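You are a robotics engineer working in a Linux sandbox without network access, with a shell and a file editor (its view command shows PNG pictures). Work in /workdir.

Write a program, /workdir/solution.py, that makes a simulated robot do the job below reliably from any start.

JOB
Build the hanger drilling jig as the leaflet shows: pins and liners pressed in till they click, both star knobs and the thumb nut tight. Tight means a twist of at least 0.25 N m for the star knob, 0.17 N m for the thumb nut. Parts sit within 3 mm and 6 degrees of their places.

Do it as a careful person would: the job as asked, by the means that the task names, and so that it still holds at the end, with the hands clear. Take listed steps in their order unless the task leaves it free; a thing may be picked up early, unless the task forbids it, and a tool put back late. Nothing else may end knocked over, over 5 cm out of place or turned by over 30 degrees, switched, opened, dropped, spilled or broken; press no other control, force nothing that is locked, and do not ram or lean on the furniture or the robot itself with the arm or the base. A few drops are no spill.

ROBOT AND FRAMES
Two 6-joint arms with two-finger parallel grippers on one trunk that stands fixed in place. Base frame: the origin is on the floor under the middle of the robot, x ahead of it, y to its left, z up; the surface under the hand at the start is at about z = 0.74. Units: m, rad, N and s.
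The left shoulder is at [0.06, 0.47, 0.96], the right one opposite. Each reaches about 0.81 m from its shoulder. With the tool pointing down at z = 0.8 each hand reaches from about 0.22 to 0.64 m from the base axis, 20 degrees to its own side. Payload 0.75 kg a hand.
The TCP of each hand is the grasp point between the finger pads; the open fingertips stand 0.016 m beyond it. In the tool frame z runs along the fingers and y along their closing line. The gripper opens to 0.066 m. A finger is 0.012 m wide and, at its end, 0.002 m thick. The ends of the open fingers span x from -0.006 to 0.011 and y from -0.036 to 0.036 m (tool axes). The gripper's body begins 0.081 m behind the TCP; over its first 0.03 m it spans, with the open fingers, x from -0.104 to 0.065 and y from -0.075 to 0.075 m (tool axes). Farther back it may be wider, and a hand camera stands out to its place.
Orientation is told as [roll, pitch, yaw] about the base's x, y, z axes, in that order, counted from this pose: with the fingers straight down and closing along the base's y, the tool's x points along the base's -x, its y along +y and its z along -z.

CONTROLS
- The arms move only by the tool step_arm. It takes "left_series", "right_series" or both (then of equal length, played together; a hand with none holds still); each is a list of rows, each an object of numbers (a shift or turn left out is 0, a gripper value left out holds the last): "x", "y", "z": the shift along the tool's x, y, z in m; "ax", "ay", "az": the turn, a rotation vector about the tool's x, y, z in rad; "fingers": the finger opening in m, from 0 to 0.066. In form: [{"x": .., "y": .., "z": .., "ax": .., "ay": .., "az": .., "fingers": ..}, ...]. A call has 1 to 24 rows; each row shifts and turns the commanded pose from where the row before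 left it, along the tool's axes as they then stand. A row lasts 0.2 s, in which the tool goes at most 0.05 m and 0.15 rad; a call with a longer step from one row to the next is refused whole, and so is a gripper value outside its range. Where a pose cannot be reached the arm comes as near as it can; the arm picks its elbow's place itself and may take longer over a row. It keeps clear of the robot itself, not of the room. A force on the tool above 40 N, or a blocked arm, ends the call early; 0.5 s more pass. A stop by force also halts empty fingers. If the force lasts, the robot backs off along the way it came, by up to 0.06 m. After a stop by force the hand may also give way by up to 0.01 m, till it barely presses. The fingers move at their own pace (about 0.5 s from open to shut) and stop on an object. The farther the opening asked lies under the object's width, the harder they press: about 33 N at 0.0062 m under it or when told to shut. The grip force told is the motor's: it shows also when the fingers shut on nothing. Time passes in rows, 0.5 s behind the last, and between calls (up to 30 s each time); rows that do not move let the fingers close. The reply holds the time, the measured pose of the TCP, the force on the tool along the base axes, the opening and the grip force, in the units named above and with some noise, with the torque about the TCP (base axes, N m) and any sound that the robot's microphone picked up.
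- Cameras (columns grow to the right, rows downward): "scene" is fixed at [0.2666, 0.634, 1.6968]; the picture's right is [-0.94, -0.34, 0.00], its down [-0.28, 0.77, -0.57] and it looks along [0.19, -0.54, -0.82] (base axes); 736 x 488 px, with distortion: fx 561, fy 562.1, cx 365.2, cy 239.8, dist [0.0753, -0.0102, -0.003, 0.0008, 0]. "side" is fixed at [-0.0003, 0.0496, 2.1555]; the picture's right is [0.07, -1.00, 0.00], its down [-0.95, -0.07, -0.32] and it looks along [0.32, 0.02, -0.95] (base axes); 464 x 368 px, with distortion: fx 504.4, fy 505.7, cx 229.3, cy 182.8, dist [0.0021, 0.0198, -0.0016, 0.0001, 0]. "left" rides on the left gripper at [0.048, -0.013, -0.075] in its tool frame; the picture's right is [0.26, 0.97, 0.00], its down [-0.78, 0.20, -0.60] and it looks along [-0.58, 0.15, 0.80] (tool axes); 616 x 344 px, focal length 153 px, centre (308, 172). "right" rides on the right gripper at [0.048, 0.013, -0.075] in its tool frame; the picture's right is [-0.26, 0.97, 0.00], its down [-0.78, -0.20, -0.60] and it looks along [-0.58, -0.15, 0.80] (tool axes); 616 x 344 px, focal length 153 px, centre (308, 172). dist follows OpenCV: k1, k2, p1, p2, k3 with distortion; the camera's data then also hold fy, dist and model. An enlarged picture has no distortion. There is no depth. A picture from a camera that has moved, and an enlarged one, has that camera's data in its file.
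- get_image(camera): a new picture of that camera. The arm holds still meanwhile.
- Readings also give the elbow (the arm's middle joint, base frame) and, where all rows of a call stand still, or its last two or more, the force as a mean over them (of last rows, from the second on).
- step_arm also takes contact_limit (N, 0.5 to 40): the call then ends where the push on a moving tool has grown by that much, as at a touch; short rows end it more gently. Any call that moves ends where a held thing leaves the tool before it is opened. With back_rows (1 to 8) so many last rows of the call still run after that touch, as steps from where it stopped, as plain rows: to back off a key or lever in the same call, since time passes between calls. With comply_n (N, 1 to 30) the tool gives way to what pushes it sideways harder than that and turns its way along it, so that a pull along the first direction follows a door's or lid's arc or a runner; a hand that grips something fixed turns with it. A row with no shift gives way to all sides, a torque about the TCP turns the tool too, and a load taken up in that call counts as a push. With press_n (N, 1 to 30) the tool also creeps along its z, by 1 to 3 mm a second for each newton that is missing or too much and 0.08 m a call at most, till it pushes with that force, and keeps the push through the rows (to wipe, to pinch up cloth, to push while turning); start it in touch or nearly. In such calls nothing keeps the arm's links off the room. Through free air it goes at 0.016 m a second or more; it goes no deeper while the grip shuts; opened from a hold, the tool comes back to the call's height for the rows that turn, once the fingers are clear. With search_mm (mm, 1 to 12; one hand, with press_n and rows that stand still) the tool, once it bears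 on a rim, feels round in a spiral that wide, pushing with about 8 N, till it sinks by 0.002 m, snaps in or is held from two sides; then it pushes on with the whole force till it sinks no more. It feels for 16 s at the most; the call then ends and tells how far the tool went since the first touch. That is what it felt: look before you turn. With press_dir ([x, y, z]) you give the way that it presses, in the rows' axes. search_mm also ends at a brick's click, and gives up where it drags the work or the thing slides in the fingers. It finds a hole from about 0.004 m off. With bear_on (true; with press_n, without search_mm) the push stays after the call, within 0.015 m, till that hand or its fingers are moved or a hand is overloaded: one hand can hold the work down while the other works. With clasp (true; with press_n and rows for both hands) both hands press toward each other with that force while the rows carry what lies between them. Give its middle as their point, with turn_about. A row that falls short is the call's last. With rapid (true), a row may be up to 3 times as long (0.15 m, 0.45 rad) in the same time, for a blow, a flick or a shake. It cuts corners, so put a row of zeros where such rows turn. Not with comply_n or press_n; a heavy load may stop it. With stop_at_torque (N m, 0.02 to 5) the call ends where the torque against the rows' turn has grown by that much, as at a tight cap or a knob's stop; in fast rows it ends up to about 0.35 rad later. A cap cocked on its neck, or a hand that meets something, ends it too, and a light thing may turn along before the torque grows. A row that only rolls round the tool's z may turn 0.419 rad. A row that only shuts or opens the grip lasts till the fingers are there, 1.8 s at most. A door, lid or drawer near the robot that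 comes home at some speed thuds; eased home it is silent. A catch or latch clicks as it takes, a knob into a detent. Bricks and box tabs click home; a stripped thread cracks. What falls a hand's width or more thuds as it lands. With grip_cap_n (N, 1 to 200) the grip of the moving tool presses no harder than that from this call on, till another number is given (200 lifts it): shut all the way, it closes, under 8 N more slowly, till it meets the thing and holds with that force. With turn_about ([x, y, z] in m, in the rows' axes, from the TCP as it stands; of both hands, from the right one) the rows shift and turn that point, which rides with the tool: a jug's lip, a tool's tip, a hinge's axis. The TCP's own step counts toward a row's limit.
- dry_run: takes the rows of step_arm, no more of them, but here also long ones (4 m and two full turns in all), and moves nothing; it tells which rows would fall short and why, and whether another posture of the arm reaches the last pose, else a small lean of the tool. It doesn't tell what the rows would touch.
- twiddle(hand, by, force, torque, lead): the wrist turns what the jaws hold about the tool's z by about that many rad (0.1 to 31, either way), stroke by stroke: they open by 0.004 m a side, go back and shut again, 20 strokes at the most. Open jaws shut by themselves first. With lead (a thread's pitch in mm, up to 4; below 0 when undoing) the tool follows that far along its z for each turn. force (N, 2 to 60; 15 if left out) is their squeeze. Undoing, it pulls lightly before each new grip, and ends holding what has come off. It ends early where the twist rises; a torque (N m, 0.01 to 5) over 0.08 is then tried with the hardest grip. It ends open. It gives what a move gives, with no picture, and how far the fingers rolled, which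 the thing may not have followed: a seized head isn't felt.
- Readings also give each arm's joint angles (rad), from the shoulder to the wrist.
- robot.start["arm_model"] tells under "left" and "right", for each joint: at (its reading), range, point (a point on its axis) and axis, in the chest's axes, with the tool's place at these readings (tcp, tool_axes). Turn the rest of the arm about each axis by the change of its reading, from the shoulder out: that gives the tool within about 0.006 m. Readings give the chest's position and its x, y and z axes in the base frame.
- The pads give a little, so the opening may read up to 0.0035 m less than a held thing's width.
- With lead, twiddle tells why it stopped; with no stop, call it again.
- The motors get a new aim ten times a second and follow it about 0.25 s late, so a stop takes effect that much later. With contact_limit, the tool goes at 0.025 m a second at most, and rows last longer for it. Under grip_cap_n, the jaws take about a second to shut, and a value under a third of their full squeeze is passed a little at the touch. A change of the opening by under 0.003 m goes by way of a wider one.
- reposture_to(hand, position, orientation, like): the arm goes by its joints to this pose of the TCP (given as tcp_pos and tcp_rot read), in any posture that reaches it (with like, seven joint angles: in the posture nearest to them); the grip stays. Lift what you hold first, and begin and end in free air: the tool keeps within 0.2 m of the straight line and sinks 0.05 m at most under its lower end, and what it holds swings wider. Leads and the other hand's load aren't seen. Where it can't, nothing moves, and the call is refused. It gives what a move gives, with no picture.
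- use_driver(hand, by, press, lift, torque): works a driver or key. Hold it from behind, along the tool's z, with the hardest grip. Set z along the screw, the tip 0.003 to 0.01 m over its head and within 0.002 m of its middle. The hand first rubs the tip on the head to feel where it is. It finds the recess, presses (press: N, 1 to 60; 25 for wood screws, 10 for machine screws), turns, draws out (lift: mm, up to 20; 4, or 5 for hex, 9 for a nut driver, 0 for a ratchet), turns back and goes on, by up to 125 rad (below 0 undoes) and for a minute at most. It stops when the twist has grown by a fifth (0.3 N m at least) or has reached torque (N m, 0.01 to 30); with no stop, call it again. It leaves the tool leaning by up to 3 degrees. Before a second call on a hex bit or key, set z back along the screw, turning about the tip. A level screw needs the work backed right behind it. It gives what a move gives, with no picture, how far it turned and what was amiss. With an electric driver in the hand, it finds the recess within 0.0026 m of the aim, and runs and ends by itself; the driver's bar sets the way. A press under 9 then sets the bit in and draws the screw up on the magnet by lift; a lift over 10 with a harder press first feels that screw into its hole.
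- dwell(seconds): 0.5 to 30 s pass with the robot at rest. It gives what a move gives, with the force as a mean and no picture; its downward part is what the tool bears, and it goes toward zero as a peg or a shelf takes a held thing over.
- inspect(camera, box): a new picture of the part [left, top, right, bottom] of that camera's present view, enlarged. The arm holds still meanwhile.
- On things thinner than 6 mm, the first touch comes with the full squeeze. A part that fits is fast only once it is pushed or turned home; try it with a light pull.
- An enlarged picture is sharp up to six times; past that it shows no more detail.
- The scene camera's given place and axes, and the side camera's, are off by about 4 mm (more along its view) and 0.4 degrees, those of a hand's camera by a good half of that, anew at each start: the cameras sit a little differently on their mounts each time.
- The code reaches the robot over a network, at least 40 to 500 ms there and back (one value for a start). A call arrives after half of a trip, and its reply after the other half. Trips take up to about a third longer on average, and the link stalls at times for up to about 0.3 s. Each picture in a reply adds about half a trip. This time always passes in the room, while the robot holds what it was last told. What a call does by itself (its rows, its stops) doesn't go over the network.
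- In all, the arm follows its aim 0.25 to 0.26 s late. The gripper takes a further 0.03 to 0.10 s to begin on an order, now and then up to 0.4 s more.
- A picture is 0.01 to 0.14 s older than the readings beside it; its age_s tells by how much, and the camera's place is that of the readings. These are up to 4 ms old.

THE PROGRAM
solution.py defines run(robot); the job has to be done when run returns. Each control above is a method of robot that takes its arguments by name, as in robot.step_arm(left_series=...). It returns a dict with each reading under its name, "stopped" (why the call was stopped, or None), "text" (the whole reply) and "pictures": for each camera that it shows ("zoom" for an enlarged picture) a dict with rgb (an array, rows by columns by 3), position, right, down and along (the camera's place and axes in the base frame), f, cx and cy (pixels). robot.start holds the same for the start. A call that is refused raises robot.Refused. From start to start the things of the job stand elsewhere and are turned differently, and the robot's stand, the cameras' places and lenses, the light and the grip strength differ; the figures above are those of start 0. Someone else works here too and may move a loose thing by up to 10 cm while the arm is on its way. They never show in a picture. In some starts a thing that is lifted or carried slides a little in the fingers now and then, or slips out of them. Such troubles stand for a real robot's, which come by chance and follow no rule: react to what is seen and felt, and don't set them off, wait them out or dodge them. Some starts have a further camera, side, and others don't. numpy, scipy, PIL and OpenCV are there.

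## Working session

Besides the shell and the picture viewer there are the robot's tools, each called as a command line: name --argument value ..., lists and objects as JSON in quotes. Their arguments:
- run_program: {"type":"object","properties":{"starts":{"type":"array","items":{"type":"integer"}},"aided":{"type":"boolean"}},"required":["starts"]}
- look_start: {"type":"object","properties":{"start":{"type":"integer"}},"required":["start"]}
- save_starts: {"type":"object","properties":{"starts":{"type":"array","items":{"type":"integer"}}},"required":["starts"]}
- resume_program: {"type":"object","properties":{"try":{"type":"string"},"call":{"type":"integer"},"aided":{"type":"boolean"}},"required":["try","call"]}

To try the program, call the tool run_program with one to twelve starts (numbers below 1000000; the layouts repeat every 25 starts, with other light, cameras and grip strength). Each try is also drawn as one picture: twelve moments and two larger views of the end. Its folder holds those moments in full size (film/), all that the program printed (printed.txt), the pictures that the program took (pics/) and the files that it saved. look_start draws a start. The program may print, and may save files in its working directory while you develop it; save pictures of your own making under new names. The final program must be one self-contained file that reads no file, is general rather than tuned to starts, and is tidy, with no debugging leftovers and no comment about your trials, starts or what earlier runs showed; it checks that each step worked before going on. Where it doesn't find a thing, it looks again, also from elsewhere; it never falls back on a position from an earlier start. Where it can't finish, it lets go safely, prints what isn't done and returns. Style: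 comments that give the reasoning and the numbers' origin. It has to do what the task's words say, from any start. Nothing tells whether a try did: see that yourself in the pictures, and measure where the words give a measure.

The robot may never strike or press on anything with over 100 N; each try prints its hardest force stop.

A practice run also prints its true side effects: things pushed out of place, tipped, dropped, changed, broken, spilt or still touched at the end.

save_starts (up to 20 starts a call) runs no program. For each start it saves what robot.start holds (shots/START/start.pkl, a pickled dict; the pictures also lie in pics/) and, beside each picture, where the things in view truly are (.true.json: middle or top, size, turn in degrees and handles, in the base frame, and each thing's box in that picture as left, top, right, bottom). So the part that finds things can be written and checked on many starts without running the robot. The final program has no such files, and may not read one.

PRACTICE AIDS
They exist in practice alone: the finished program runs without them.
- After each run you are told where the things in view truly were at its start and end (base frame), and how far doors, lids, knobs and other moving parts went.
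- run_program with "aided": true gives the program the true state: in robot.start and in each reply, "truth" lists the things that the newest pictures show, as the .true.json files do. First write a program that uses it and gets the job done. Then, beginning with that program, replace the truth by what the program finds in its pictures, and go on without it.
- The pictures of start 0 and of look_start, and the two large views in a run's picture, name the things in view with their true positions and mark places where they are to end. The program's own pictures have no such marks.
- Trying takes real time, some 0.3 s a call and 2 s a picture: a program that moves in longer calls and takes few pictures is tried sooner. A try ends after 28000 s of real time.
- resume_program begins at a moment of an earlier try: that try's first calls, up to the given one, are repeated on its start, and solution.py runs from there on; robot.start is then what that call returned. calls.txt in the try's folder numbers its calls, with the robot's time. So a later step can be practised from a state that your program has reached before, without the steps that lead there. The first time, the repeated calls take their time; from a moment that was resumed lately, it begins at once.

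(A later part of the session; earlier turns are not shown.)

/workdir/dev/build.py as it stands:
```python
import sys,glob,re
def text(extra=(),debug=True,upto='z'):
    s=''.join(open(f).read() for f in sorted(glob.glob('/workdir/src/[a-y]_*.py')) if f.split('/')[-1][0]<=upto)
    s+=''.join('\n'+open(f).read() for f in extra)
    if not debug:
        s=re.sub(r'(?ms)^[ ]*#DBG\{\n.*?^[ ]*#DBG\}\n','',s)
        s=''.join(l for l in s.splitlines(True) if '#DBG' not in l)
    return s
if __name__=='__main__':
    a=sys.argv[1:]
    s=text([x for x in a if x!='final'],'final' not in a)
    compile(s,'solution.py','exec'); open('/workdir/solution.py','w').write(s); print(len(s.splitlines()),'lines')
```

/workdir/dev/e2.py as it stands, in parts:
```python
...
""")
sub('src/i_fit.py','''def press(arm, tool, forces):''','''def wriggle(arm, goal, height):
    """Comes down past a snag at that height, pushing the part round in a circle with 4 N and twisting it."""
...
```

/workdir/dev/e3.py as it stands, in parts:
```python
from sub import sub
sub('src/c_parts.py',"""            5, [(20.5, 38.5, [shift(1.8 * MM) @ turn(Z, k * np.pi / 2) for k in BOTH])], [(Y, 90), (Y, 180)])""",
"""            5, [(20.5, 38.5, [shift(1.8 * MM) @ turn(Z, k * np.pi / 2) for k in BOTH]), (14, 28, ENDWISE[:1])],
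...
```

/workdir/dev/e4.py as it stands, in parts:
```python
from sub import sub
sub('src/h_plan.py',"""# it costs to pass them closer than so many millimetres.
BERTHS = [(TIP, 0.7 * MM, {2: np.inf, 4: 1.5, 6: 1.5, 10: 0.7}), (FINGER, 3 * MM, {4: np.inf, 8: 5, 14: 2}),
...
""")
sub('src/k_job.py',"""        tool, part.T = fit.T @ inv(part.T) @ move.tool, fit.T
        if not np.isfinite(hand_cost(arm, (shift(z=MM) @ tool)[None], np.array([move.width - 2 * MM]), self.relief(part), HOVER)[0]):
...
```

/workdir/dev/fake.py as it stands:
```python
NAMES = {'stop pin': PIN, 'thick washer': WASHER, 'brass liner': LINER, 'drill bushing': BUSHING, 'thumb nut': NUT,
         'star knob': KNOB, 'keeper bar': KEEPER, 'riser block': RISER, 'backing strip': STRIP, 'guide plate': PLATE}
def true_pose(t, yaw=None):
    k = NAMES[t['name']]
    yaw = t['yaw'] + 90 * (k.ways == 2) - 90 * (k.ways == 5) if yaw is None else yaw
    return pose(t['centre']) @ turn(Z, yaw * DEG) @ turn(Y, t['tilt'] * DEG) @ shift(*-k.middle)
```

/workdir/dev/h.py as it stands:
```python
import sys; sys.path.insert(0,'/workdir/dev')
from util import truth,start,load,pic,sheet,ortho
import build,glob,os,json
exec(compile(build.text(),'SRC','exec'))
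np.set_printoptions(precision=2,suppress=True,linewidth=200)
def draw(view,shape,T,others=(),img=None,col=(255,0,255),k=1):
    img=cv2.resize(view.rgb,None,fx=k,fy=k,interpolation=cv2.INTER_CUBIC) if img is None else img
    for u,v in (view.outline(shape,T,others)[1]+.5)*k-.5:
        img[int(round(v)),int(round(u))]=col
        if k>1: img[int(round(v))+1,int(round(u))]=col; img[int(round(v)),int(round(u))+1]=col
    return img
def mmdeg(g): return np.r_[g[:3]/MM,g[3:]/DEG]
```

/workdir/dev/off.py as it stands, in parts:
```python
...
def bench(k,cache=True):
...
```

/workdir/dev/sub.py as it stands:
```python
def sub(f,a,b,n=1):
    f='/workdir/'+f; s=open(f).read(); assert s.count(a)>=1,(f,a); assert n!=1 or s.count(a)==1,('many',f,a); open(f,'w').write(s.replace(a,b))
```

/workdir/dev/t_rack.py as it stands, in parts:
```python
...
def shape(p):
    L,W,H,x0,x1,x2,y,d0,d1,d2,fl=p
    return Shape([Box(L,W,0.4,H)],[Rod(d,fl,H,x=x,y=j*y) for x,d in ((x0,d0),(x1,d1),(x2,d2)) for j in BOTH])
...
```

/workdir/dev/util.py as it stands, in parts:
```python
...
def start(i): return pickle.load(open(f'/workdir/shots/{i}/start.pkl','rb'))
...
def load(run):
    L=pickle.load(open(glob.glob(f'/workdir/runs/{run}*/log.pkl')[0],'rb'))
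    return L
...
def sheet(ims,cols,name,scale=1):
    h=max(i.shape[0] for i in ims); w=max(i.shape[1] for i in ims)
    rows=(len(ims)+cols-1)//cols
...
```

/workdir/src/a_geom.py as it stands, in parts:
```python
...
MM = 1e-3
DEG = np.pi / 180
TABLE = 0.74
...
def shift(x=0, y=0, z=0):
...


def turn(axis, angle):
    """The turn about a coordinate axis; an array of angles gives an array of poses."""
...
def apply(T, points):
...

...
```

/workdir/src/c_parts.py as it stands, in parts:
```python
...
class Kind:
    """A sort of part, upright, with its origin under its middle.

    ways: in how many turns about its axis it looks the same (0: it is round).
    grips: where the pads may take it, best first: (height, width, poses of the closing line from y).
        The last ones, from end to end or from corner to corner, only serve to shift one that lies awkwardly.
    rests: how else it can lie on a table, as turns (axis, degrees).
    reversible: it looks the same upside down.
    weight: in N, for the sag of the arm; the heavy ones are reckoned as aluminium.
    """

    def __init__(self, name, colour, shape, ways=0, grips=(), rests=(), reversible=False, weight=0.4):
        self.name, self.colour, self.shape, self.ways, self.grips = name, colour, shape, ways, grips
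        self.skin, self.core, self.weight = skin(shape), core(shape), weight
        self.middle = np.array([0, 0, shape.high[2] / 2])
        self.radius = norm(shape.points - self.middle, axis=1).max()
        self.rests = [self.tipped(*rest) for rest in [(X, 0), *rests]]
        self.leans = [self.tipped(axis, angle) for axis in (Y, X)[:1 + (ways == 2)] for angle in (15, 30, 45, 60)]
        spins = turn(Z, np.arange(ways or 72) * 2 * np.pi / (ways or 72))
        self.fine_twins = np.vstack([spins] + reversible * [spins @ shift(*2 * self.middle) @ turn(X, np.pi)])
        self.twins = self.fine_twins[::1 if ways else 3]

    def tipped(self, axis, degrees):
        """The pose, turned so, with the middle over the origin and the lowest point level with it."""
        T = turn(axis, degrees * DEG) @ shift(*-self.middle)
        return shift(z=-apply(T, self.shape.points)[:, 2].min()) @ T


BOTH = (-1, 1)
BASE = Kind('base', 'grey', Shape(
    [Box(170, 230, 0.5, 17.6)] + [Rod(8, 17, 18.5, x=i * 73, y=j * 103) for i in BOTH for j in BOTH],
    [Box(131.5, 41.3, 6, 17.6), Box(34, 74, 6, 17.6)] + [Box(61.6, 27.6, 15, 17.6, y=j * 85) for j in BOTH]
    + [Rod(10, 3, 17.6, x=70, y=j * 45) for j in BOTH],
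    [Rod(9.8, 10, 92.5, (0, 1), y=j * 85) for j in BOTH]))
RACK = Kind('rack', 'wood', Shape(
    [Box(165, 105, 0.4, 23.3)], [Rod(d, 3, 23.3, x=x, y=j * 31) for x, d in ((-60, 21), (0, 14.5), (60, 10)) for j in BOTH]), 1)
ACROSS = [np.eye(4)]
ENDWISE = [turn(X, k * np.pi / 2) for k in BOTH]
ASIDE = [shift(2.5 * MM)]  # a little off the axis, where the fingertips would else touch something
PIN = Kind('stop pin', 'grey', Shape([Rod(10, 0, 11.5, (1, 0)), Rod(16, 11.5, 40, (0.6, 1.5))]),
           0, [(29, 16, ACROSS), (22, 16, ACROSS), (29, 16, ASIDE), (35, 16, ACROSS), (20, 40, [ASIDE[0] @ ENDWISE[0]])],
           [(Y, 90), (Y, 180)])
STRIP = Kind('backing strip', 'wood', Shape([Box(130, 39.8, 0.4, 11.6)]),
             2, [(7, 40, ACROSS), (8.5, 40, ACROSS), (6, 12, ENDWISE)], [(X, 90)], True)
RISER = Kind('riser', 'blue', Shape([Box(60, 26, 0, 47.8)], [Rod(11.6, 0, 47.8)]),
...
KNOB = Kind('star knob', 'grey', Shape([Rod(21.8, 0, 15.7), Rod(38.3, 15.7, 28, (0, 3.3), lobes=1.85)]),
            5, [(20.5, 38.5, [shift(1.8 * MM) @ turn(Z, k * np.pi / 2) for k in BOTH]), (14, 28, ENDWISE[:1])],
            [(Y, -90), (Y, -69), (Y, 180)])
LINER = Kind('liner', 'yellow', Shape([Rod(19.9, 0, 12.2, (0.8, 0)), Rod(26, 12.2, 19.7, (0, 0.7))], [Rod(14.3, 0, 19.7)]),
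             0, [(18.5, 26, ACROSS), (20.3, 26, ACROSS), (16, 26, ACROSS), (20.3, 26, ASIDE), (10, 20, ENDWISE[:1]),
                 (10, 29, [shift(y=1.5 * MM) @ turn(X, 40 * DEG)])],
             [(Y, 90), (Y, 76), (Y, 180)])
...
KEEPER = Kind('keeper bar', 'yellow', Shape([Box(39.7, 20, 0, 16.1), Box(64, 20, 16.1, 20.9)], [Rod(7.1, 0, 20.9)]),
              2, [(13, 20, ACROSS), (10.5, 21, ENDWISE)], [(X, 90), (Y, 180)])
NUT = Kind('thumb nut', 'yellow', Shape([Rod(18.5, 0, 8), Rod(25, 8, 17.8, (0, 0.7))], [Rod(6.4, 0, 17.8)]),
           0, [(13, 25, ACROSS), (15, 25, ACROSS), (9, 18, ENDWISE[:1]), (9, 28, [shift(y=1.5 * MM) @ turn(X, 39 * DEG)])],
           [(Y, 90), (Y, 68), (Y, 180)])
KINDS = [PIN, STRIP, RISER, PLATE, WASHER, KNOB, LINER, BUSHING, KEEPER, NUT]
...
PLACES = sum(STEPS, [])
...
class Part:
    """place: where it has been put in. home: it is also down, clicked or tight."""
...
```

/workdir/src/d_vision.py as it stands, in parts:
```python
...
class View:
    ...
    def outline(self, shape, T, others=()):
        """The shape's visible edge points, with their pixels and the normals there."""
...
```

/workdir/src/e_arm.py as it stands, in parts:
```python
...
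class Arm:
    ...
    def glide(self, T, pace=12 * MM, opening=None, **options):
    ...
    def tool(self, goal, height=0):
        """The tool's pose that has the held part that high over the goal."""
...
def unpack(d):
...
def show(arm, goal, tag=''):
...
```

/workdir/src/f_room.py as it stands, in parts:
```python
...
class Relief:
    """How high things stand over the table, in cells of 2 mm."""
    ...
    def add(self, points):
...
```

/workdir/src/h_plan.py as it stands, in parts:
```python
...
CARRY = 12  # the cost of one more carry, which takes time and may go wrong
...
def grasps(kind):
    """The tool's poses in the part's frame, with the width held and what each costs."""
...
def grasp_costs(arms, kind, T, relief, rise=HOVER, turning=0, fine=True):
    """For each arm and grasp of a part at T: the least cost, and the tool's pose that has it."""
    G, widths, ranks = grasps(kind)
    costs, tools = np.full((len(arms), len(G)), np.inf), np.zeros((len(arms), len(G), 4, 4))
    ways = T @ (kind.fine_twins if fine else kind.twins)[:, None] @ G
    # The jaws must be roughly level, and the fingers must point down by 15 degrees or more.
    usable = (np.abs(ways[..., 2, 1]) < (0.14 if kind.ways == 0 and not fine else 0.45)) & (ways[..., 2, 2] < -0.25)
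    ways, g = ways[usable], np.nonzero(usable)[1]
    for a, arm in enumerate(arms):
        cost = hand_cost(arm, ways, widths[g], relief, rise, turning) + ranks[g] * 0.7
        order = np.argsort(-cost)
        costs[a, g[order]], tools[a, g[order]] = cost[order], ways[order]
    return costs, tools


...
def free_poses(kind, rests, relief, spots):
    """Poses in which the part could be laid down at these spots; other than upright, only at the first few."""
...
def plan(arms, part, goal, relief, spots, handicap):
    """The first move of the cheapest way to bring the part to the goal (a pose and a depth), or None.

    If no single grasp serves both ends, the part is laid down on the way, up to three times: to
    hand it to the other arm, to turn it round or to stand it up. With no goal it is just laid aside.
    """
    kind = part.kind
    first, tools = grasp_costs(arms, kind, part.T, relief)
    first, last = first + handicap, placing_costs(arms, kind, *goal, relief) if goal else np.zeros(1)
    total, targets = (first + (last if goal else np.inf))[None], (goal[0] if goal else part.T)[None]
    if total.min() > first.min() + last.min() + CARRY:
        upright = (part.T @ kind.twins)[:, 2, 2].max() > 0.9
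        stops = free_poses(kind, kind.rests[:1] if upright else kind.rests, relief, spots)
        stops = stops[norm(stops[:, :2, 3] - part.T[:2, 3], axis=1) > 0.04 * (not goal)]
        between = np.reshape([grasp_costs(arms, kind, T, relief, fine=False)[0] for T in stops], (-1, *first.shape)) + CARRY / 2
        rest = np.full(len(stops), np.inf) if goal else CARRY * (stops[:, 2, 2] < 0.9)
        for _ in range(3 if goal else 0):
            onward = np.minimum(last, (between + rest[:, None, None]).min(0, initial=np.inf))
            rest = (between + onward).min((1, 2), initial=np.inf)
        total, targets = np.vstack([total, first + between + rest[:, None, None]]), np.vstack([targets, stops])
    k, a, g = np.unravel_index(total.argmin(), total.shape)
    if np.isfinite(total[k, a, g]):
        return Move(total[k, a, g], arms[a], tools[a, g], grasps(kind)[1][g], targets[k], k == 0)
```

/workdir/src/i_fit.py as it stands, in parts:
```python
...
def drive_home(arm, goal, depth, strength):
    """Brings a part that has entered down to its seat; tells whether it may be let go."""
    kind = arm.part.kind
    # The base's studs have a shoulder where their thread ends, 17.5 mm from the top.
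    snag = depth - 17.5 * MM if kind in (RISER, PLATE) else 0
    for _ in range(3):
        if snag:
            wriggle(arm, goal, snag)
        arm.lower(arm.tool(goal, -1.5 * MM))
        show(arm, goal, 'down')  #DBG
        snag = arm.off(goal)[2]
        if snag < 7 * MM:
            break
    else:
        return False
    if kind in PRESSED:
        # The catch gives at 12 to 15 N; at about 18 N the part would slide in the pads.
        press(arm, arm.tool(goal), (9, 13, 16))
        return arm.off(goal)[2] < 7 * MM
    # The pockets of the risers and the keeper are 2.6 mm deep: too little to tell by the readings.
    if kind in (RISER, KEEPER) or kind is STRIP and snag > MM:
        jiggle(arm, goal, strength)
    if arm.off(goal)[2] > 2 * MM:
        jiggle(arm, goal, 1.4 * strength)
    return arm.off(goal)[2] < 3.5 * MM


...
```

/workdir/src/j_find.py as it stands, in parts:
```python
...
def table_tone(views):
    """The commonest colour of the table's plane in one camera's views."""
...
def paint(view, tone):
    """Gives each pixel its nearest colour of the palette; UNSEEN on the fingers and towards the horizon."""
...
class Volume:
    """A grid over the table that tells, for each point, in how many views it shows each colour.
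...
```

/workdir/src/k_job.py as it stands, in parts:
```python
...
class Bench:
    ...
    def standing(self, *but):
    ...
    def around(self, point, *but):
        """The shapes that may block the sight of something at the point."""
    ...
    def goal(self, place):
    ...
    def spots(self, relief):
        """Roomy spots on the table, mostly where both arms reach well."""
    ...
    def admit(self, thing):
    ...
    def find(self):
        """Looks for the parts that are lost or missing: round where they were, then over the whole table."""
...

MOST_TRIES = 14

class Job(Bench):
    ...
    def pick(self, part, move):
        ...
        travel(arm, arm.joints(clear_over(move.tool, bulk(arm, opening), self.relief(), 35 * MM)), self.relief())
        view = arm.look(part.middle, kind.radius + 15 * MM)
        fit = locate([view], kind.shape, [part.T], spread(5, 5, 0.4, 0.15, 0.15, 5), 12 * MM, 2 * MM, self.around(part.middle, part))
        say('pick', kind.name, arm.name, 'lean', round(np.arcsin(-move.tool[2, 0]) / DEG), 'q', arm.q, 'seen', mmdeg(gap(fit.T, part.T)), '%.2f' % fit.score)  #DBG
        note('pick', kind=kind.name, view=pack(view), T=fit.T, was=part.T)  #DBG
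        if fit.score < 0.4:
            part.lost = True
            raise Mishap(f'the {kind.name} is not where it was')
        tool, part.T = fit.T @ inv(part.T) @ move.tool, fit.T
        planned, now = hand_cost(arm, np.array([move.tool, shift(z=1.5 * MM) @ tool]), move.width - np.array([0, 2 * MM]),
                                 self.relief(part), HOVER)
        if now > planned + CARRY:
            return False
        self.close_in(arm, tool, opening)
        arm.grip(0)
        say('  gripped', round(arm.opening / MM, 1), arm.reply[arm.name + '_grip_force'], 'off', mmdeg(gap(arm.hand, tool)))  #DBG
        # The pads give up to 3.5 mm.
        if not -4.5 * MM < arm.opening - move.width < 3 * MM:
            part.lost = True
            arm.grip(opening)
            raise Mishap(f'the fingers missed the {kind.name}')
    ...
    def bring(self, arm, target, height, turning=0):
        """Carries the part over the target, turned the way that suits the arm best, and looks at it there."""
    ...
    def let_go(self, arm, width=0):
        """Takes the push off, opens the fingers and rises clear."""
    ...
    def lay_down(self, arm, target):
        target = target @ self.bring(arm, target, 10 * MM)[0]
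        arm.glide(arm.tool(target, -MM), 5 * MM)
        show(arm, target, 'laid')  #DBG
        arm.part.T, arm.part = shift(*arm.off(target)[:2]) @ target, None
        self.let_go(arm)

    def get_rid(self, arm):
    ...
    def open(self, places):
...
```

```bash
cd /workdir/dev; cat t_map.py; cat t_plan.py; cat data.py | head -40; cat > t_drop.py <<'E'
from off import *
job,d=bench(int(sys.argv[1]))
allparts=list(job.parts)
for kind in KINDS:
    place=[p for p in PLACES if p.kind is kind][0]
    job.parts=[]
    for p in PLACES:
        if p is place: break
        q=Part(p.kind,job.goal(p)); q.place=p; q.home=True; job.parts.append(q)
    for r,rest in enumerate(kind.rests):
        out=[]
        for xy,yaw in (((.36,-.1),0),((.36,.25),60),((.45,-.36),200)):
            part=Part(kind,shift(*xy,TABLE)@turn(Z,yaw*DEG)@rest); job.parts.append(part)
            rel=Relief(job.standing(part).heights); t=time.time()
            m=plan(job.arms,part,(job.goal(place),place.depth),rel,job.spots(rel),0)
            out.append('%6.1f (%2.0fs)'%(m.cost if m else np.inf,time.time()-t)); job.parts.pop()
        print('%-14s'%kind.name,r,'%5.2f'%rest[2,2],*out,flush=True)
E
OMP_NUM_THREADS=1 timeout 550 python3 t_drop.py 8
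```

```text
from off import *
def top(job,s=1.6):
    h=(job.clutter.heights-TABLE); st=job.standing().heights-TABLE; im=np.zeros(h.shape+(3,),np.uint8)+40
    im[...,0]=np.clip(h/.1*160+60*(h>.001)+40,0,255); im[...,1]=im[...,2]=np.clip(st/.06*160+50*(st>.001)+40,0,255)
    im=cv2.resize(im[::-1,::-1],None,fx=s,fy=s,interpolation=cv2.INTER_NEAREST)
    px=lambda p:(int((750-(p[1]+.75)/.002)*s),int((425-(p[0]-.1)/.002)*s))
    for p in job.parts:
        c=grasp_costs(job.arms,p.kind,p.T,job.relief(p))[0].min()
        cv2.putText(im,p.kind.name.split()[-1][:4]+'%.0f'%c,px(p.middle+[-.02,.02,0]),0,.42,(255,255,0) if c<15 else (255,80,255),1,cv2.LINE_AA)
    return im[int(90*s):int(360*s),int(115*s):int(560*s)]
if __name__=='__main__': sheet([top(bench(int(k))[0]) for k in sys.argv[1:]],2,'a')
from off import *
def walk(k,verbose=False):
    job,d=bench(k); out=[]; t0=time.time()
    def carry(part,m,place):
        job.out=m.arm
        if verbose or not place or m.cost>18: out.append('%s%s:%s%.0f'%(part.kind.name.split()[-1],'' if place else '>' if m.target[2,2]>.9 else '~',m.arm.name[0],m.cost))
        if place: part.T,part.place,part.home=job.goal(place),place,True
        else: part.T=m.target
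    job.carry=carry
    job.persist(job.make_way); out.append('|')
    for job.step in STEPS:
        try: job.persist(job.work)
        except Stuck as e:
            out.append('STUCK(%s %s)'%(job.step[0].kind.name,[np.rint(p.middle*1e3) for p in job.loose(job.step[0].kind)]))
            for place in job.open(job.step):
                part=job.loose(place.kind)[0]; part.T,part.place,part.home=job.goal(place),place,True
    import resource
    print(k,'base',np.rint(d['base'][:2,3]*1e3),round(time.time()-t0),'s',resource.getrusage(0).ru_maxrss//1000,' '.join(out),flush=True)
if __name__=='__main__':
    for k in map(int,sys.argv[1:]): walk(k)
from h import *
exec(open('/workdir/dev/fake.py').read())
def data(k):
    L=pickle.load(open(sorted(glob.glob('/workdir/runs/03[234]_start%d/log.pkl'%(100+k)))[-1],'rb'))
    S=[e for e in L if e['tag']=='survey']
    tr=[e for e in L if e['tag']=='truth'][0]
    things={(t['name'],tuple(t['centre'])):t for t in tr['things']+tr['start']+truth(k)}
    off=sum(e['errors'][6:9] for e in S)/2*[1,1,0]
    return dict(views=[unpack(d) for e in S for d in e['views']],cal=[unpack(d) for e in S for d in e['cal']],base=S[0]['base'],
      things=[t for t in things.values() if t['name'] in NAMES],other=[t for t in things.values() if t['name'] not in NAMES],off=off,errors=[e['errors'] for e in S],scene=unpack(L[[e['tag'] for e in L].index('base')]['view']))
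def crop(v,p,r=0.035,size=110):
    uv=v.pixel(p); s=r*v.f/norm(p-v.T[:3,3])*1.2
    M=np.array([[2*s/size,0,uv[0]-s],[0,2*s/size,uv[1]-s]])
    return cv2.warpAffine(v.rgb,M,(size,size),flags=cv2.INTER_CUBIC|cv2.WARP_INVERSE_MAP)
stop pin       0  1.00   12.0 ( 1s)   13.9 ( 1s)   24.0 ( 3s)
stop pin       1  0.00   30.3 ( 6s)   18.3 ( 0s)   30.7 ( 9s)
stop pin       2 -1.00   38.3 ( 8s)   39.9 ( 8s)   39.0 ( 9s)
backing strip  0  1.00   23.8 ( 4s)   11.8 ( 0s)   23.8 ( 3s)
backing strip  1  0.00    inf ( 4s)    inf ( 5s)    inf ( 5s)
riser          0  1.00    1.4 ( 0s)   13.4 ( 6s)    2.4 ( 0s)
riser          1  0.00   26.4 (10s)   25.6 (11s)   25.9 (12s)
riser          2  0.00    7.6 ( 0s)   17.9 (10s)    6.9 ( 0s)
guide plate    0  1.00    2.1 ( 0s)    1.7 ( 0s)    3.7 ( 0s)
washer         0  1.00    2.9 ( 1s)   10.9 ( 1s)    2.9 ( 1s)
washer         1  0.00    9.0 ( 1s)    8.9 ( 1s)    9.6 ( 0s)
star knob      0  1.00    2.1 ( 0s)   14.1 ( 1s)    2.2 ( 0s)
star knob      1  0.00   16.4 ( 3s)   20.0 ( 3s)   15.8 ( 3s)
star knob      2  0.36   13.2 ( 0s)   17.7 ( 0s)    9.8 ( 0s)
star knob      3 -1.00    inf ( 3s)    inf ( 4s)    inf ( 3s)
liner          0  1.00    3.9 ( 1s)    1.4 ( 1s)    4.2 ( 1s)
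liner          1  0.00   12.6 ( 1s)    8.9 ( 0s)   14.1 ( 8s)
liner          2  0.24    9.6 ( 1s)    6.5 ( 1s)   11.0 ( 1s)
liner          3 -1.00    inf ( 1s)    inf ( 1s)    inf ( 1s)
bushing        0  1.00    1.6 ( 1s)    0.7 ( 1s)    2.1 ( 1s)
bushing        1 -0.28   16.5 ( 6s)   10.5 ( 0s)   16.5 ( 6s)
bushing        2  0.42    5.9 ( 1s)    3.1 ( 0s)    6.1 ( 0s)
bushing        3 -1.00   27.0 ( 6s)   27.0 ( 9s)   27.1 ( 7s)
keeper bar     0  1.00   15.2 ( 1s)    4.3 ( 0s)   15.2 ( 1s)
keeper bar     1  0.00    inf ( 2s)    inf ( 2s)    inf ( 2s)
keeper bar     2 -1.00    inf ( 2s)    inf ( 2s)    inf ( 2s)
thumb nut      0  1.00    3.0 ( 1s)    3.2 ( 1s)    7.3 ( 1s)
thumb nut      1  0.00   13.4 ( 1s)    6.8 ( 0s)   14.3 ( 6s)
thumb nut      2  0.37   10.1 ( 0s)    3.6 ( 1s)    9.2 ( 1s)
thumb nut      3 -1.00    inf ( 1s)    inf ( 1s)    inf ( 1s)
```

```bash
cd /workdir; for r in runs/03[5-7]*; do [ -f $r/say.txt ] && echo $r moves $(grep -c gripped $r/say.txt) $(grep -B4 "slipped" $r/say.txt | awk '/gripped/{g=$1} /slipped/{printf "%s+%.1f ", $(NF-2), $1-g}'); done; cd dev; cat > t_land.py <<'E'
from data import *
for run in sorted(glob.glob('../runs/03[5-9]*/log.pkl')+glob.glob('../runs/0[4-9]*/log.pkl')):
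    L=pickle.load(open(run,'rb'))
    for i,l in enumerate(L):
        if l['tag']=='local':
            k=[k for k in KINDS if k.name==l['kind']][0]; m=apply(l['T'],k.middle)
            tr=[x for x in L[:i] if x['tag']=='truth'][-4:]
            ts={tuple(t['centre']):t for x in tr for t in x['things'] if NAMES.get(t['name']) is k}
            print(run[8:20],round(l['t']),k.name,np.rint(m*1e3),len(l['views']),[(t['centre'],t['tilt']) for t in ts.values()])
E
python3 t_land.py
```

```text
runs/035_start201 moves 16
runs/035_start202 moves 19 bushing+4.0
runs/035_start206 moves 24
runs/035_start207 moves 15 knob+1.5
runs/035_start209 moves 19
runs/035_start210 moves 20
runs/036_start225 moves 2
runs/036_start227 moves 3 plate+425.5
runs/036_start235 moves 2
runs/036_start239 moves 3
runs/036_start242 moves 3
runs/036_start243 moves 4
runs/037_start250 moves 24 bushing+2.4 bushing+3.8
runs/037_start254 moves 24 plate+1.3
runs/037_start255 moves 21 nut+2.5
runs/037_start258 moves 18
runs/037_start261 moves 12 knob+3.5
runs/037_start262 moves 17 knob+3.4 nut+3.5
035_start201 403 stop pin [290.  54. 748.] 4 [([0.491, -0.19, 0.76], 0), ([0.292, 0.042, 0.748], 90)]
035_start202 478 riser [392. 222. 764.] 4 [([0.391, 0.21, 0.764], 0), ([0.32, 0.285, 0.764], 0)]
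035_start202 569 riser [299. 174. 764.] 4 [([0.301, 0.156, 0.764], 0), ([0.52, 0.155, 0.779], 0)]
035_start202 1190 bushing [458.   1. 844.] 4 [([0.566, 0.069, 0.824], 0), ([0.38, -0.201, 0.756], 105)]
035_start206 402 liner [ 353. -144.  750.] 4 [([0.356, -0.14, 0.75], 0), ([0.368, -0.087, 0.75], 0)]
035_start206 583 stop pin [ 323. -195.  760.] 4 [([0.59, 0.015, 0.766], 0), ([0.326, -0.189, 0.76], 0)]
035_start206 1420 bushing [322. -10. 756.] 4 [([0.328, -0.012, 0.756], 105), ([0.329, -0.26, 0.758], 0)]
035_start206 1490 bushing [467. 135. 758.] 4 [([0.471, 0.134, 0.758], 0), ([0.329, -0.26, 0.758], 0)]
035_start207 250 bushing [625. -30. 759.] 4 [([0.656, -0.101, 0.756], 105), ([0.301, -0.179, 0.758], 0)]
035_start207 393 stop pin [386.  81. 760.] 4 [([0.387, -0.318, 0.76], 0), ([0.386, 0.082, 0.76], 0)]
035_start207 870 star knob [ 406. -246.  787.] 4 [([0.317, -0.269, 0.754], 0), ([0.385, -0.24, 0.759], 90)]
035_start209 382 stop pin [410.  42. 760.] 4 [([0.34, 0.083, 0.772], 0), ([0.397, 0.044, 0.76], 0)]
035_start210 1054 liner [ 327. -130.  750.] 4 [([0.565, 0.071, 0.814], 0), ([0.317, -0.182, 0.75], 0)]
037_start250 347 stop pin [645.  84. 766.] 4 [([0.64, 0.165, 0.766], 2), ([0.645, 0.077, 0.766], 90)]
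037_start250 428 stop pin [651.  86. 765.] 4 [([0.64, 0.165, 0.766], 2), ([0.581, 0.078, 0.766], 90)]
037_start250 879 star knob [371.  -3. 754.] 4 [([0.366, -0.009, 0.754], 0), ([0.571, 0.205, 0.838], 0)]
037_start250 1197 bushing [ 690. -139.  799.] 4 [([0.668, -0.151, 0.753], 64), ([0.553, -0.25, 0.758], 0)]
037_start250 1308 bushing [448. -50. 807.] 4 [([0.616, 0.12, 0.824], 0), ([0.42, -0.169, 0.753], 64)]
037_start254 340 stop pin [395. -58. 748.] 4 [([0.329, -0.087, 0.748], 90), ([0.595, -0.233, 0.76], 0)]
037_start254 456 stop pin [336. -78. 748.] 4 [([0.329, -0.087, 0.748], 90), ([0.595, -0.233, 0.76], 0)]
037_start254 813 guide plate [542. 353. 794.] 4 [([0.533, 0.346, 0.758], 0)]
037_start255 613 guide plate [389. 171. 758.] 4 [([0.383, 0.16, 0.758], 0)]
037_start255 1217 thumb nut [ 431. -279.  829.] 4 [([0.415, -0.29, 0.752], 90)]
037_start255 1294 thumb nut [308.  33. 752.] 4 [([0.296, 0.029, 0.751], 67)]
037_start261 673 washer [ 403. -232.  744.] 4 [([0.52, 0.155, 0.82], 0), ([0.368, -0.159, 0.744], 0)]
037_start261 818 star knob [507.  98. 884.] 4 [([0.5, 0.064, 0.833], 57), ([0.327, -0.228, 0.754], 0)]
037_start262 658 star knob [ 533. -138.  886.] 4 [([0.519, 0.054, 0.838], 0), ([0.582, -0.242, 0.783], 90)]
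037_start262 1202 thumb nut [ 570. -103.  902.] 4 [([0.632, -0.285, 0.749], 180)]
```

```bash
cd /workdir/dev; cat h.py; cat > state.py <<'E'
from off import *
ALL={k.name:k for k in KINDS+[RACK]}
def restore(run,t):
    """the job as it stood at time t of a run, from its log"""
    L=pickle.load(open('/workdir/runs/%s/log.pkl'%run,'rb'))
    r=types.SimpleNamespace(start=start(0)); r.start.setdefault('stopped',None); r.start.setdefault('text','')
    job=Job(r); S=[e for e in L if e['tag']=='survey']; V=[]
    for arm,s in zip(job.arms,S):
        arm.errors=s['errors']; far=[unpack(d) for d in s['views']]; arm.tone=table_tone(far)
        V+=[paint(v,arm.tone) for v in [unpack(d) for d in s['cal']]+far]
    base=Part(BASE,S[0]['base']); job.fixtures.append(base); job.explained.add(base.skin); job.overview=Volume(V)
    for e in [e for e in L if e['tag']=='admit'][:17]: job.admit(Part(ALL[e['kind']],e['T']))
    things={}
    off=sum(e['errors'][6:9] for e in S)/2*[1,1,0]
    for e in L:
        if e['t']>t: break
        if e['tag']=='pick' :
            p=min((p for p in job.parts if p.kind.name==e['kind'] and not p.place),key=lambda p:norm(p.T[:3,3]-e['T'][:3,3])); p.T=e['T']; last=p
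        if e['tag']=='check':
            last.T=e['T']; last.place=min((pl for pl in PLACES if pl.kind is last.kind),key=lambda pl:norm(job.goal(pl)[:3,3]-e['T'][:3,3])); last.home=True
    return job,L,last,off
E
cat > t_loc.py <<'E'
from state import *
run,t=sys.argv[1],float(sys.argv[2])
job,L,last,off=restore(run,t)
e=[e for e in L if e['tag']=='local' and e['t']>=t][0]
views=[unpack(d) for d in e['views']]
job.parts.remove(last)
ims=[]
for v in views:
    im=v.rgb.copy()
    for p in job.fixtures+job.parts:
        for uv in v.outline(p.kind.shape,p.T,job.around(p.middle,p))[1]: im[int(uv[1]),int(uv[0])]=(255,255,0)
    ims.append(im)
sheet(ims,2,'a')
E
OMP_NUM_THREADS=1 python3 t_loc.py 037_start261 802
```

```text
import sys; sys.path.insert(0,'/workdir/dev')
from util import truth,start,load,pic,sheet,ortho
import build,glob,os,json
exec(compile(build.text(),'SRC','exec'))
np.set_printoptions(precision=2,suppress=True,linewidth=200)
def draw(view,shape,T,others=(),img=None,col=(255,0,255),k=1):
    img=cv2.resize(view.rgb,None,fx=k,fy=k,interpolation=cv2.INTER_CUBIC) if img is None else img
    for u,v in (view.outline(shape,T,others)[1]+.5)*k-.5:
        img[int(round(v)),int(round(u))]=col
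        if k>1: img[int(round(v))+1,int(round(u))]=col; img[int(round(v)),int(round(u))+1]=col
    return img
def mmdeg(g): return np.r_[g[:3]/MM,g[3:]/DEG]
```

View /workdir/pics/a.png

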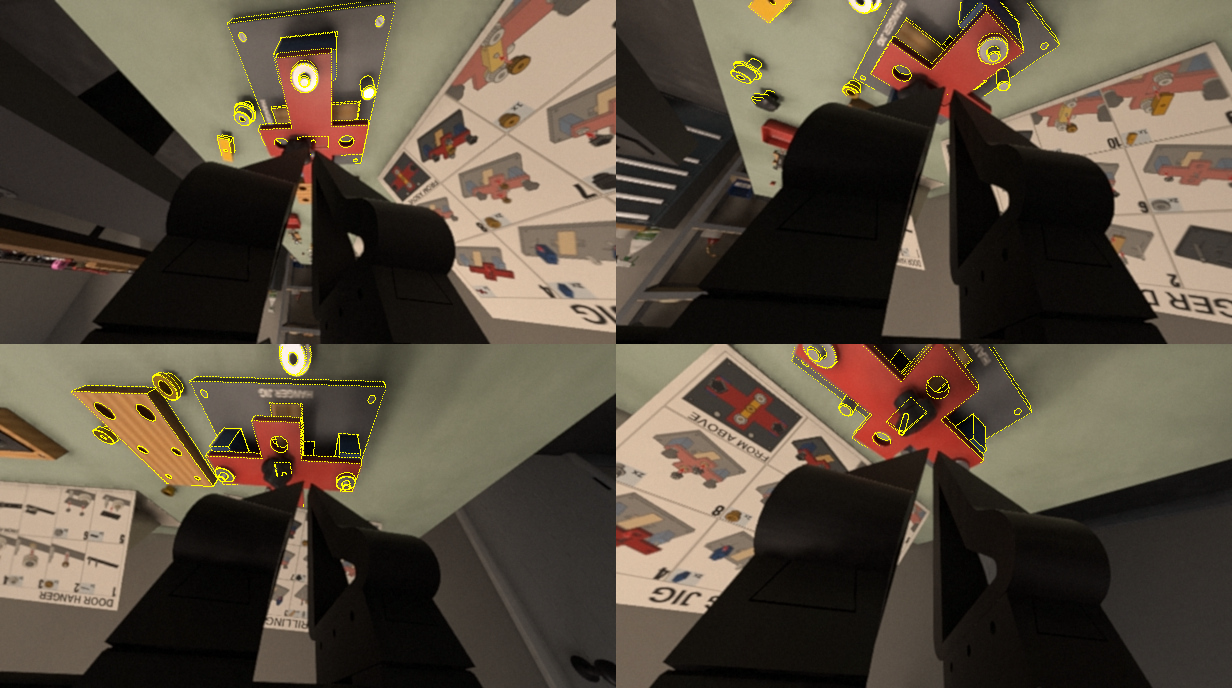

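```bash
cd /workdir/dev; cat > t_tr.py <<'E'
from data import *
run,name,t0,t1=sys.argv[1],sys.argv[2],float(sys.argv[3]),float(sys.argv[4])
L=pickle.load(open('../runs/%s/log.pkl'%run,'rb')); was=None
for l in L:
    if l['tag']=='truth' and t0<=l['t']<=t1:
        s=[(t['centre'],t['yaw'],t['tilt']) for t in l['things'] if name in t['name']]
        if s!=was: print(round(l['t'],1),s)
        was=s
    if l['tag'] in('pick','held','admit') and t0<=l['t']<=t1 and name in l['kind']: print(round(l['t'],1),l['tag'],l['T'][:3,3]*1e3,'axis',l['T'][:3,2])
E
python3 t_tr.py 037_start254 pin 280 440; echo; python3 t_tr.py 037_start250 pin 325 490
```

```text
286.1 [([0.496, -0.082, 0.748], 0.0, 90), ([0.595, -0.233, 0.76], -86.0, 0)]
290.0 pick [502.6  -53.93 747.87] axis [ 0. -1. -0.]
294.9 [([0.497, -0.081, 0.748], 0.0, 90), ([0.595, -0.233, 0.76], -86.0, 0)]
295.9 [([0.497, -0.082, 0.779], 0.0, 90), ([0.595, -0.233, 0.76], -86.0, 0)]
297.2 [([0.501, -0.079, 0.797], -3.0, 91), ([0.595, -0.233, 0.76], -86.0, 0)]
298.1 [([0.404, -0.063, 0.777], -108.0, 89), ([0.595, -0.233, 0.76], -86.0, 0)]
300.6 [([0.391, -0.064, 0.769], -120.0, 90), ([0.595, -0.233, 0.76], -86.0, 0)]
301.6 [([0.391, -0.064, 0.768], -120.0, 90), ([0.595, -0.233, 0.76], -86.0, 0)]
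302.7 held [415.81 -65.83 767.63] axis [-0.87  0.49 -0.01]
302.7 [([0.388, -0.066, 0.748], -120.0, 90), ([0.595, -0.233, 0.76], -86.0, 0)]
317.6 [([0.383, -0.068, 0.748], -121.0, 90), ([0.595, -0.233, 0.76], -86.0, 0)]
320.4 [([0.329, -0.087, 0.748], 57.0, 90), ([0.595, -0.233, 0.76], -86.0, 0)]
321.6 pick [406.37 -55.89 747.95] axis [-0.87  0.49  0.  ]
418.4 admit [352.51 -89.35 748.13] axis [-0.84  0.55 -0.  ]
437.6 pick [353.92 -89.12 748.37] axis [-0.81  0.58 -0.  ]

325.9 [([0.64, 0.165, 0.766], 61.0, 2), ([0.65, 0.074, 0.77], 64.0, 50)]
326.7 [([0.64, 0.165, 0.766], 61.0, 2), ([0.649, 0.075, 0.769], 63.0, 59)]
327.7 [([0.64, 0.165, 0.766], 61.0, 2), ([0.647, 0.076, 0.768], 60.0, 72)]
328.8 [([0.64, 0.165, 0.766], 61.0, 2), ([0.645, 0.077, 0.766], 57.0, 85)]
329.8 [([0.64, 0.165, 0.766], 61.0, 2), ([0.645, 0.077, 0.766], 55.0, 90)]
396.6 admit [667.35  74.82 765.41] axis [-0.83  0.56 -0.  ]
411.9 [([0.64, 0.165, 0.766], 61.0, 2), ([0.604, 0.078, 0.766], 82.0, 90)]
413.1 [([0.64, 0.165, 0.766], 61.0, 2), ([0.581, 0.078, 0.766], 82.0, 90)]
414.2 pick [655.11  84.03 765.34] axis [-0.81  0.58 -0.  ]
475.7 admit [606.38  83.84 765.88] axis [-0.99  0.13 -0.01]
484.8 pick [606.07  83.28 765.97] axis [-0.99  0.13 -0.01]
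488.4 [([0.64, 0.165, 0.766], 61.0, 2), ([0.581, 0.077, 0.766], 82.0, 90)]
489.4 [([0.64, 0.165, 0.766], 61.0, 2), ([0.581, 0.078, 0.793], 83.0, 90)]
```

```bash
cd /workdir; cp -r src src_bak2; cat > dev/e5.py <<'E'
from sub import sub
# parts
sub('src/c_parts.py','''        The last ones, from end to end or from corner to corner, only serve to shift one that lies awkwardly.
    rests: how else it can lie on a table, as turns (axis, degrees).
''','''        The last ones only serve to shift or turn over one that lies awkwardly.
    rests: how else it can lie on a table, as turns (axis, degrees).
    tips: such turns from which it falls upright when it is let go.
''')
sub('src/c_parts.py','ways=0, grips=(), rests=(), reversible=False, weight=0.4):','ways=0, grips=(), rests=(), reversible=False, weight=0.4, tips=()):')
sub('src/c_parts.py','''        self.leans = [self.tipped(axis, angle) for axis in (Y, X)[:1 + (ways == 2)] for angle in (15, 30, 45, 60)]
''','''        self.tips = [self.tipped(*tip) for tip in tips]
        tilts = range(15, max([60] + [angle for _, angle in rests]), 15)
        self.leans = [self.tipped(axis, angle) for axis in (Y, X)[:1 + (ways == 2)] for angle in tilts]
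''')
sub('src/c_parts.py',"(6, 12, ENDWISE)], [(X, 90)], True)","(6, 12, ENDWISE)], [(X, 90)], True, tips=[(X, 66)])")
sub('src/c_parts.py',"(14, 28, ENDWISE[:1])],","(6, 22, ACROSS), (14, 28, ENDWISE[:1])],")
sub('src/c_parts.py',"(20.3, 26, ASIDE), (10, 20, ENDWISE[:1]),\n                 (10, 29,","(20.3, 26, ASIDE), (5, 20, ACROSS),\n                 (10, 20, ENDWISE[:1]), (10, 29,")
sub('src/c_parts.py',"2, [(13, 20, ACROSS), (10.5, 21, ENDWISE)], [(X, 90), (Y, 180)])","2, [(13, 20, ACROSS), (10.5, 21, ENDWISE), (6, 40, [turn(Z, np.pi / 2)])], [(X, 90), (Y, 180)], tips=[(X, 28)])")
sub('src/c_parts.py',"(15, 25, ACROSS), (9, 18, ENDWISE[:1]), (9, 28,","(15, 25, ACROSS), (3, 18.5, ACROSS), (9, 18, ENDWISE[:1]),\n               (9, 28,")
# planner
sub('src/h_plan.py','''    ways, g = ways[usable], np.nonzero(usable)[1]
''','''    usable &= (widths == widths[0]) | (not turning)  # only the head will do for screwing
    ways, g = ways[usable], np.nonzero(usable)[1]
''')
sub('src/h_plan.py','''        stops = free_poses(kind, kind.rests[:1] if upright else kind.rests, relief, spots)
''','''        stops = free_poses(kind, kind.rests[:1] if upright else kind.rests + kind.tips, relief, spots)
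''')
sub('src/h_plan.py','''            rest = (between + onward).min((1, 2), initial=np.inf)
''','''            rest = (between + onward).min((1, 2), initial=np.inf)
            rest[kind.topples(stops)] = rest[stops[:, 2, 2] > 0.99].min(initial=np.inf) + CARRY
''')
sub('src/c_parts.py','''        return shift(z=-apply(T, self.shape.points)[:, 2].min()) @ T
''','''        return shift(z=-apply(T, self.shape.points)[:, 2].min()) @ T

    def topples(self, T):
        return np.isclose(T[..., 2, 2, None], [tip[2, 2] for tip in self.tips]).any(-1)
''')
# fitting in
sub('src/i_fit.py','''        if snag < 7 * MM:
            break
    else:
        return False
''','''        # A pin that stays higher has not entered, but swivelled between the pads.
        if snag < 7 * MM or kind is PIN:
            break
    if snag > 7 * MM:
        return False
''')
# job
sub('src/k_job.py','MOST_TRIES = 14','MOST_TRIES = 25')
sub('src/k_job.py','''        tool, part.T = fit.T @ inv(part.T) @ move.tool, fit.T
''','''        moved = np.abs(apply(fit.T, kind.core) - apply(part.T, kind.core)).max()
        tool, part.T = fit.T @ inv(part.T) @ move.tool, fit.T
''')
sub('src/k_job.py',"        if now > planned + CARRY:\n","        if moved > 1.5 * MM and now > planned + CARRY:\n")
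sub('src/k_job.py','''        target = target @ self.bring(arm, target, 10 * MM)[0]
        arm.glide(arm.tool(target, -MM), 5 * MM)
        show(arm, target, 'laid')  #DBG
        arm.part.T, arm.part = shift(*arm.off(target)[:2]) @ target, None
        self.let_go(arm)
''','''        part, topples = arm.part, arm.part.kind.topples(target)
        target = target @ self.bring(arm, target, 10 * MM)[0]
        arm.glide(arm.tool(target, -MM), 5 * MM)
        show(arm, target, 'laid')  #DBG
        part.T, arm.part = shift(*arm.off(target)[:2]) @ target, None
        self.let_go(arm)
        if topples:
            part.lost = True
            self.find()
''')
E
python3 dev/e5.py; cd dev; sed -i 's/^for kind in KINDS:/for kind in [STRIP,KNOB,LINER,KEEPER,NUT]:/' t_drop.py; OMP_NUM_THREADS=1 timeout 550 python3 t_drop.py 8
```

```text
backing strip  0  1.00   23.8 ( 4s)   11.8 ( 0s)   23.8 ( 4s)
backing strip  1  0.00   50.7 ( 8s)   50.7 ( 8s)   50.7 ( 8s)
star knob      0  1.00    2.1 ( 0s)   14.1 ( 2s)    2.2 ( 0s)
star knob      1  0.00   16.4 ( 6s)   20.0 ( 6s)   15.8 ( 6s)
star knob      2  0.36   13.2 ( 0s)   17.7 ( 6s)    9.8 ( 0s)
star knob      3 -1.00   34.8 ( 7s)   34.3 ( 8s)   35.0 ( 6s)
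liner          0  1.00    3.9 ( 2s)    1.4 ( 1s)    4.2 ( 1s)
liner          1  0.00   12.6 ( 1s)    8.9 ( 1s)   14.1 (13s)
liner          2  0.24    9.6 ( 1s)    6.5 ( 1s)   11.0 ( 1s)
liner          3 -1.00    inf (13s)    inf (14s)    inf (16s)
keeper bar     0  1.00   15.2 ( 2s)    4.3 ( 0s)   15.2 ( 1s)
keeper bar     1  0.00    inf ( 3s)    inf ( 3s)    inf ( 3s)
keeper bar     2 -1.00    inf ( 3s)    inf ( 3s)    inf ( 3s)
thumb nut      0  1.00    3.0 ( 1s)    3.2 ( 1s)    7.3 ( 1s)
thumb nut      1  0.00   13.4 ( 1s)    6.8 ( 1s)   14.3 ( 8s)
thumb nut      2  0.37   10.1 ( 1s)    3.6 ( 1s)    9.2 ( 1s)
thumb nut      3 -1.00    inf ( 1s)    inf ( 0s)    inf ( 1s)
```

```bash
cd /workdir/dev; cat > t_g.py <<'E'
from off import *
job,d=bench(8); job.parts=[]
rel=Relief(job.standing().heights)
for kind in [KEEPER,LINER,NUT,KNOB]:
    G,w,ranks=grasps(kind)
    ang=np.degrees(np.arctan2(np.hypot(G[:,0,2],G[:,1,2]),-G[:,2,2]))
    print(kind.name,'all',{int(r):(int(ang[ranks==r].min()),int(ang[ranks==r].max())) for r in set(ranks)})
    for rest in kind.rests+kind.tips:
        c=np.min([grasp_costs(job.arms,kind,shift(*xy,TABLE)@turn(Z,yaw*DEG)@rest,rel,fine=False)[0].min(0) for xy in ((.37,0),(.33,-.1),(.36,.25)) for yaw in range(0,360,30)],0)
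        ok=c<20
        print('  %5.2f'%rest[2,2],{int(r):(int(ang[ok&(ranks==r)].min()),int(ang[ok&(ranks==r)].max())) for r in set(ranks[ok])})
E
OMP_NUM_THREADS=1 python3 t_g.py
```

```text
keeper bar all {0: (0, 180), 1: (90, 90), 2: (84, 180)}
   1.00 {0: (0, 55)}
   0.00 {1: (90, 90), 2: (84, 145)}
  -1.00 {0: (155, 180), 2: (119, 180)}
   0.88 {}
liner all {0: (0, 180), 1: (0, 180), 2: (0, 180), 3: (0, 180), 4: (0, 180), 5: (90, 90), 6: (40, 140)}
   1.00 {0: (0, 60), 1: (0, 60), 2: (0, 60), 3: (0, 60)}
   0.00 {0: (34, 145), 1: (34, 145), 2: (34, 145), 3: (29, 145), 4: (34, 110), 5: (90, 90), 6: (51, 128)}
   0.24 {0: (19, 135), 1: (19, 135), 2: (19, 135), 3: (14, 130), 4: (19, 110), 6: (42, 116)}
  -1.00 {4: (165, 180)}
thumb nut all {0: (0, 180), 1: (0, 180), 2: (10, 10), 3: (90, 90), 4: (39, 141)}
   1.00 {0: (0, 55), 1: (0, 60)}
   0.00 {0: (34, 145), 1: (34, 145), 3: (90, 90), 4: (50, 129)}
   0.37 {0: (9, 125), 1: (9, 125), 4: (39, 112)}
  -1.00 {}
star knob all {0: (0, 180), 1: (84, 180), 2: (90, 90)}
   1.00 {0: (0, 60)}
   0.00 {0: (34, 145), 1: (84, 135), 2: (90, 90)}
   0.36 {0: (9, 125), 1: (84, 115), 2: (90, 90)}
  -1.00 {0: (165, 180), 1: (119, 180)}
```

```bash
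cd /workdir; cat > dev/e6.py <<'E'
from sub import sub
sub('src/c_parts.py',"(5, 20, ACROSS)","(3, 20, ACROSS)")
sub('src/c_parts.py',"(3, 18.5, ACROSS)","(8.5, 25, ACROSS)")
sub('src/c_parts.py',"(6, 40, [turn(Z, np.pi / 2)])], [(X, 90), (Y, 180)], tips=[(X, 28)])","(5, 40, [shift(y=k * 3 * MM) @ turn(Z, np.pi / 2) for k in BOTH])],\n              [(X, 90), (Y, 180)], tips=[(X, 28)])")
sub('src/h_plan.py','''    usable &= (widths == widths[0]) | (not turning)  # only the head will do for screwing
''','''    usable &= (ranks < 2) & (widths == widths[0]) | (not turning)  # screwing needs a full grip on the head
''')
E
python3 dev/e6.py; cd dev; OMP_NUM_THREADS=1 python3 t_g.py & cd /workdir/dev; sed -i 's/^for kind in \[.*/for kind in [LINER,KEEPER,NUT]:/' t_drop.py; OMP_NUM_THREADS=1 timeout 550 python3 t_drop.py 8; wait
```

```text
liner          0  1.00    3.9 ( 1s)    1.4 ( 1s)    4.2 ( 1s)
liner          1  0.00   12.6 ( 1s)    8.9 ( 1s)   14.1 (10s)
liner          2  0.24    9.6 ( 1s)    6.5 ( 1s)   11.0 ( 1s)
keeper bar all {0: (0, 180), 1: (90, 90), 2: (74, 180)}
   1.00 {0: (0, 55)}
   0.00 {1: (90, 90), 2: (74, 145)}
  -1.00 {0: (155, 180), 2: (119, 180)}
   0.88 {2: (80, 85)}
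liner all {0: (0, 180), 1: (0, 180), 2: (0, 180), 3: (0, 180), 4: (0, 180), 5: (90, 90), 6: (40, 140)}
   1.00 {0: (0, 60), 1: (0, 60), 2: (0, 60), 3: (0, 60)}
   0.00 {0: (34, 145), 1: (34, 145), 2: (34, 145), 3: (29, 145), 4: (34, 145), 5: (90, 90), 6: (51, 128)}
   0.24 {0: (19, 135), 1: (19, 135), 2: (19, 135), 3: (14, 130), 4: (19, 130), 6: (42, 116)}
  -1.00 {4: (119, 180)}
thumb nut all {0: (0, 180), 1: (0, 180), 2: (0, 180), 3: (90, 90), 4: (39, 141)}
   1.00 {0: (0, 55), 1: (0, 60), 2: (0, 55)}
   0.00 {0: (34, 145), 1: (34, 145), 2: (34, 145), 3: (90, 90), 4: (50, 129)}
   0.37 {0: (9, 125), 1: (9, 125), 2: (9, 125), 4: (39, 112)}
  -1.00 {2: (125, 180)}
star knob all {0: (0, 180), 1: (84, 180), 2: (90, 90)}
   1.00 {0: (0, 60)}
   0.00 {0: (34, 145), 1: (84, 135), 2: (90, 90)}
   0.36 {0: (9, 125), 1: (84, 115), 2: (90, 90)}
  -1.00 {0: (165, 180), 1: (119, 180)}
liner          3 -1.00   31.2 ( 9s)   31.6 ( 9s)   31.6 (12s)
keeper bar     0  1.00   15.2 ( 1s)    4.3 ( 0s)   15.2 ( 1s)
keeper bar     1  0.00   34.7 ( 3s)   33.6 ( 2s)   33.6 ( 2s)
keeper bar     2 -1.00   52.9 ( 2s)   55.7 ( 3s)   52.9 ( 3s)
thumb nut      0  1.00    3.0 ( 1s)    3.2 ( 1s)    7.3 ( 1s)
thumb nut      1  0.00   13.4 ( 1s)    6.8 ( 1s)   14.3 ( 9s)
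thumb nut      2  0.37   10.1 ( 1s)    3.6 ( 1s)    9.2 ( 1s)
thumb nut      3 -1.00   26.4 (10s)   27.6 (10s)   26.6 (10s)
```

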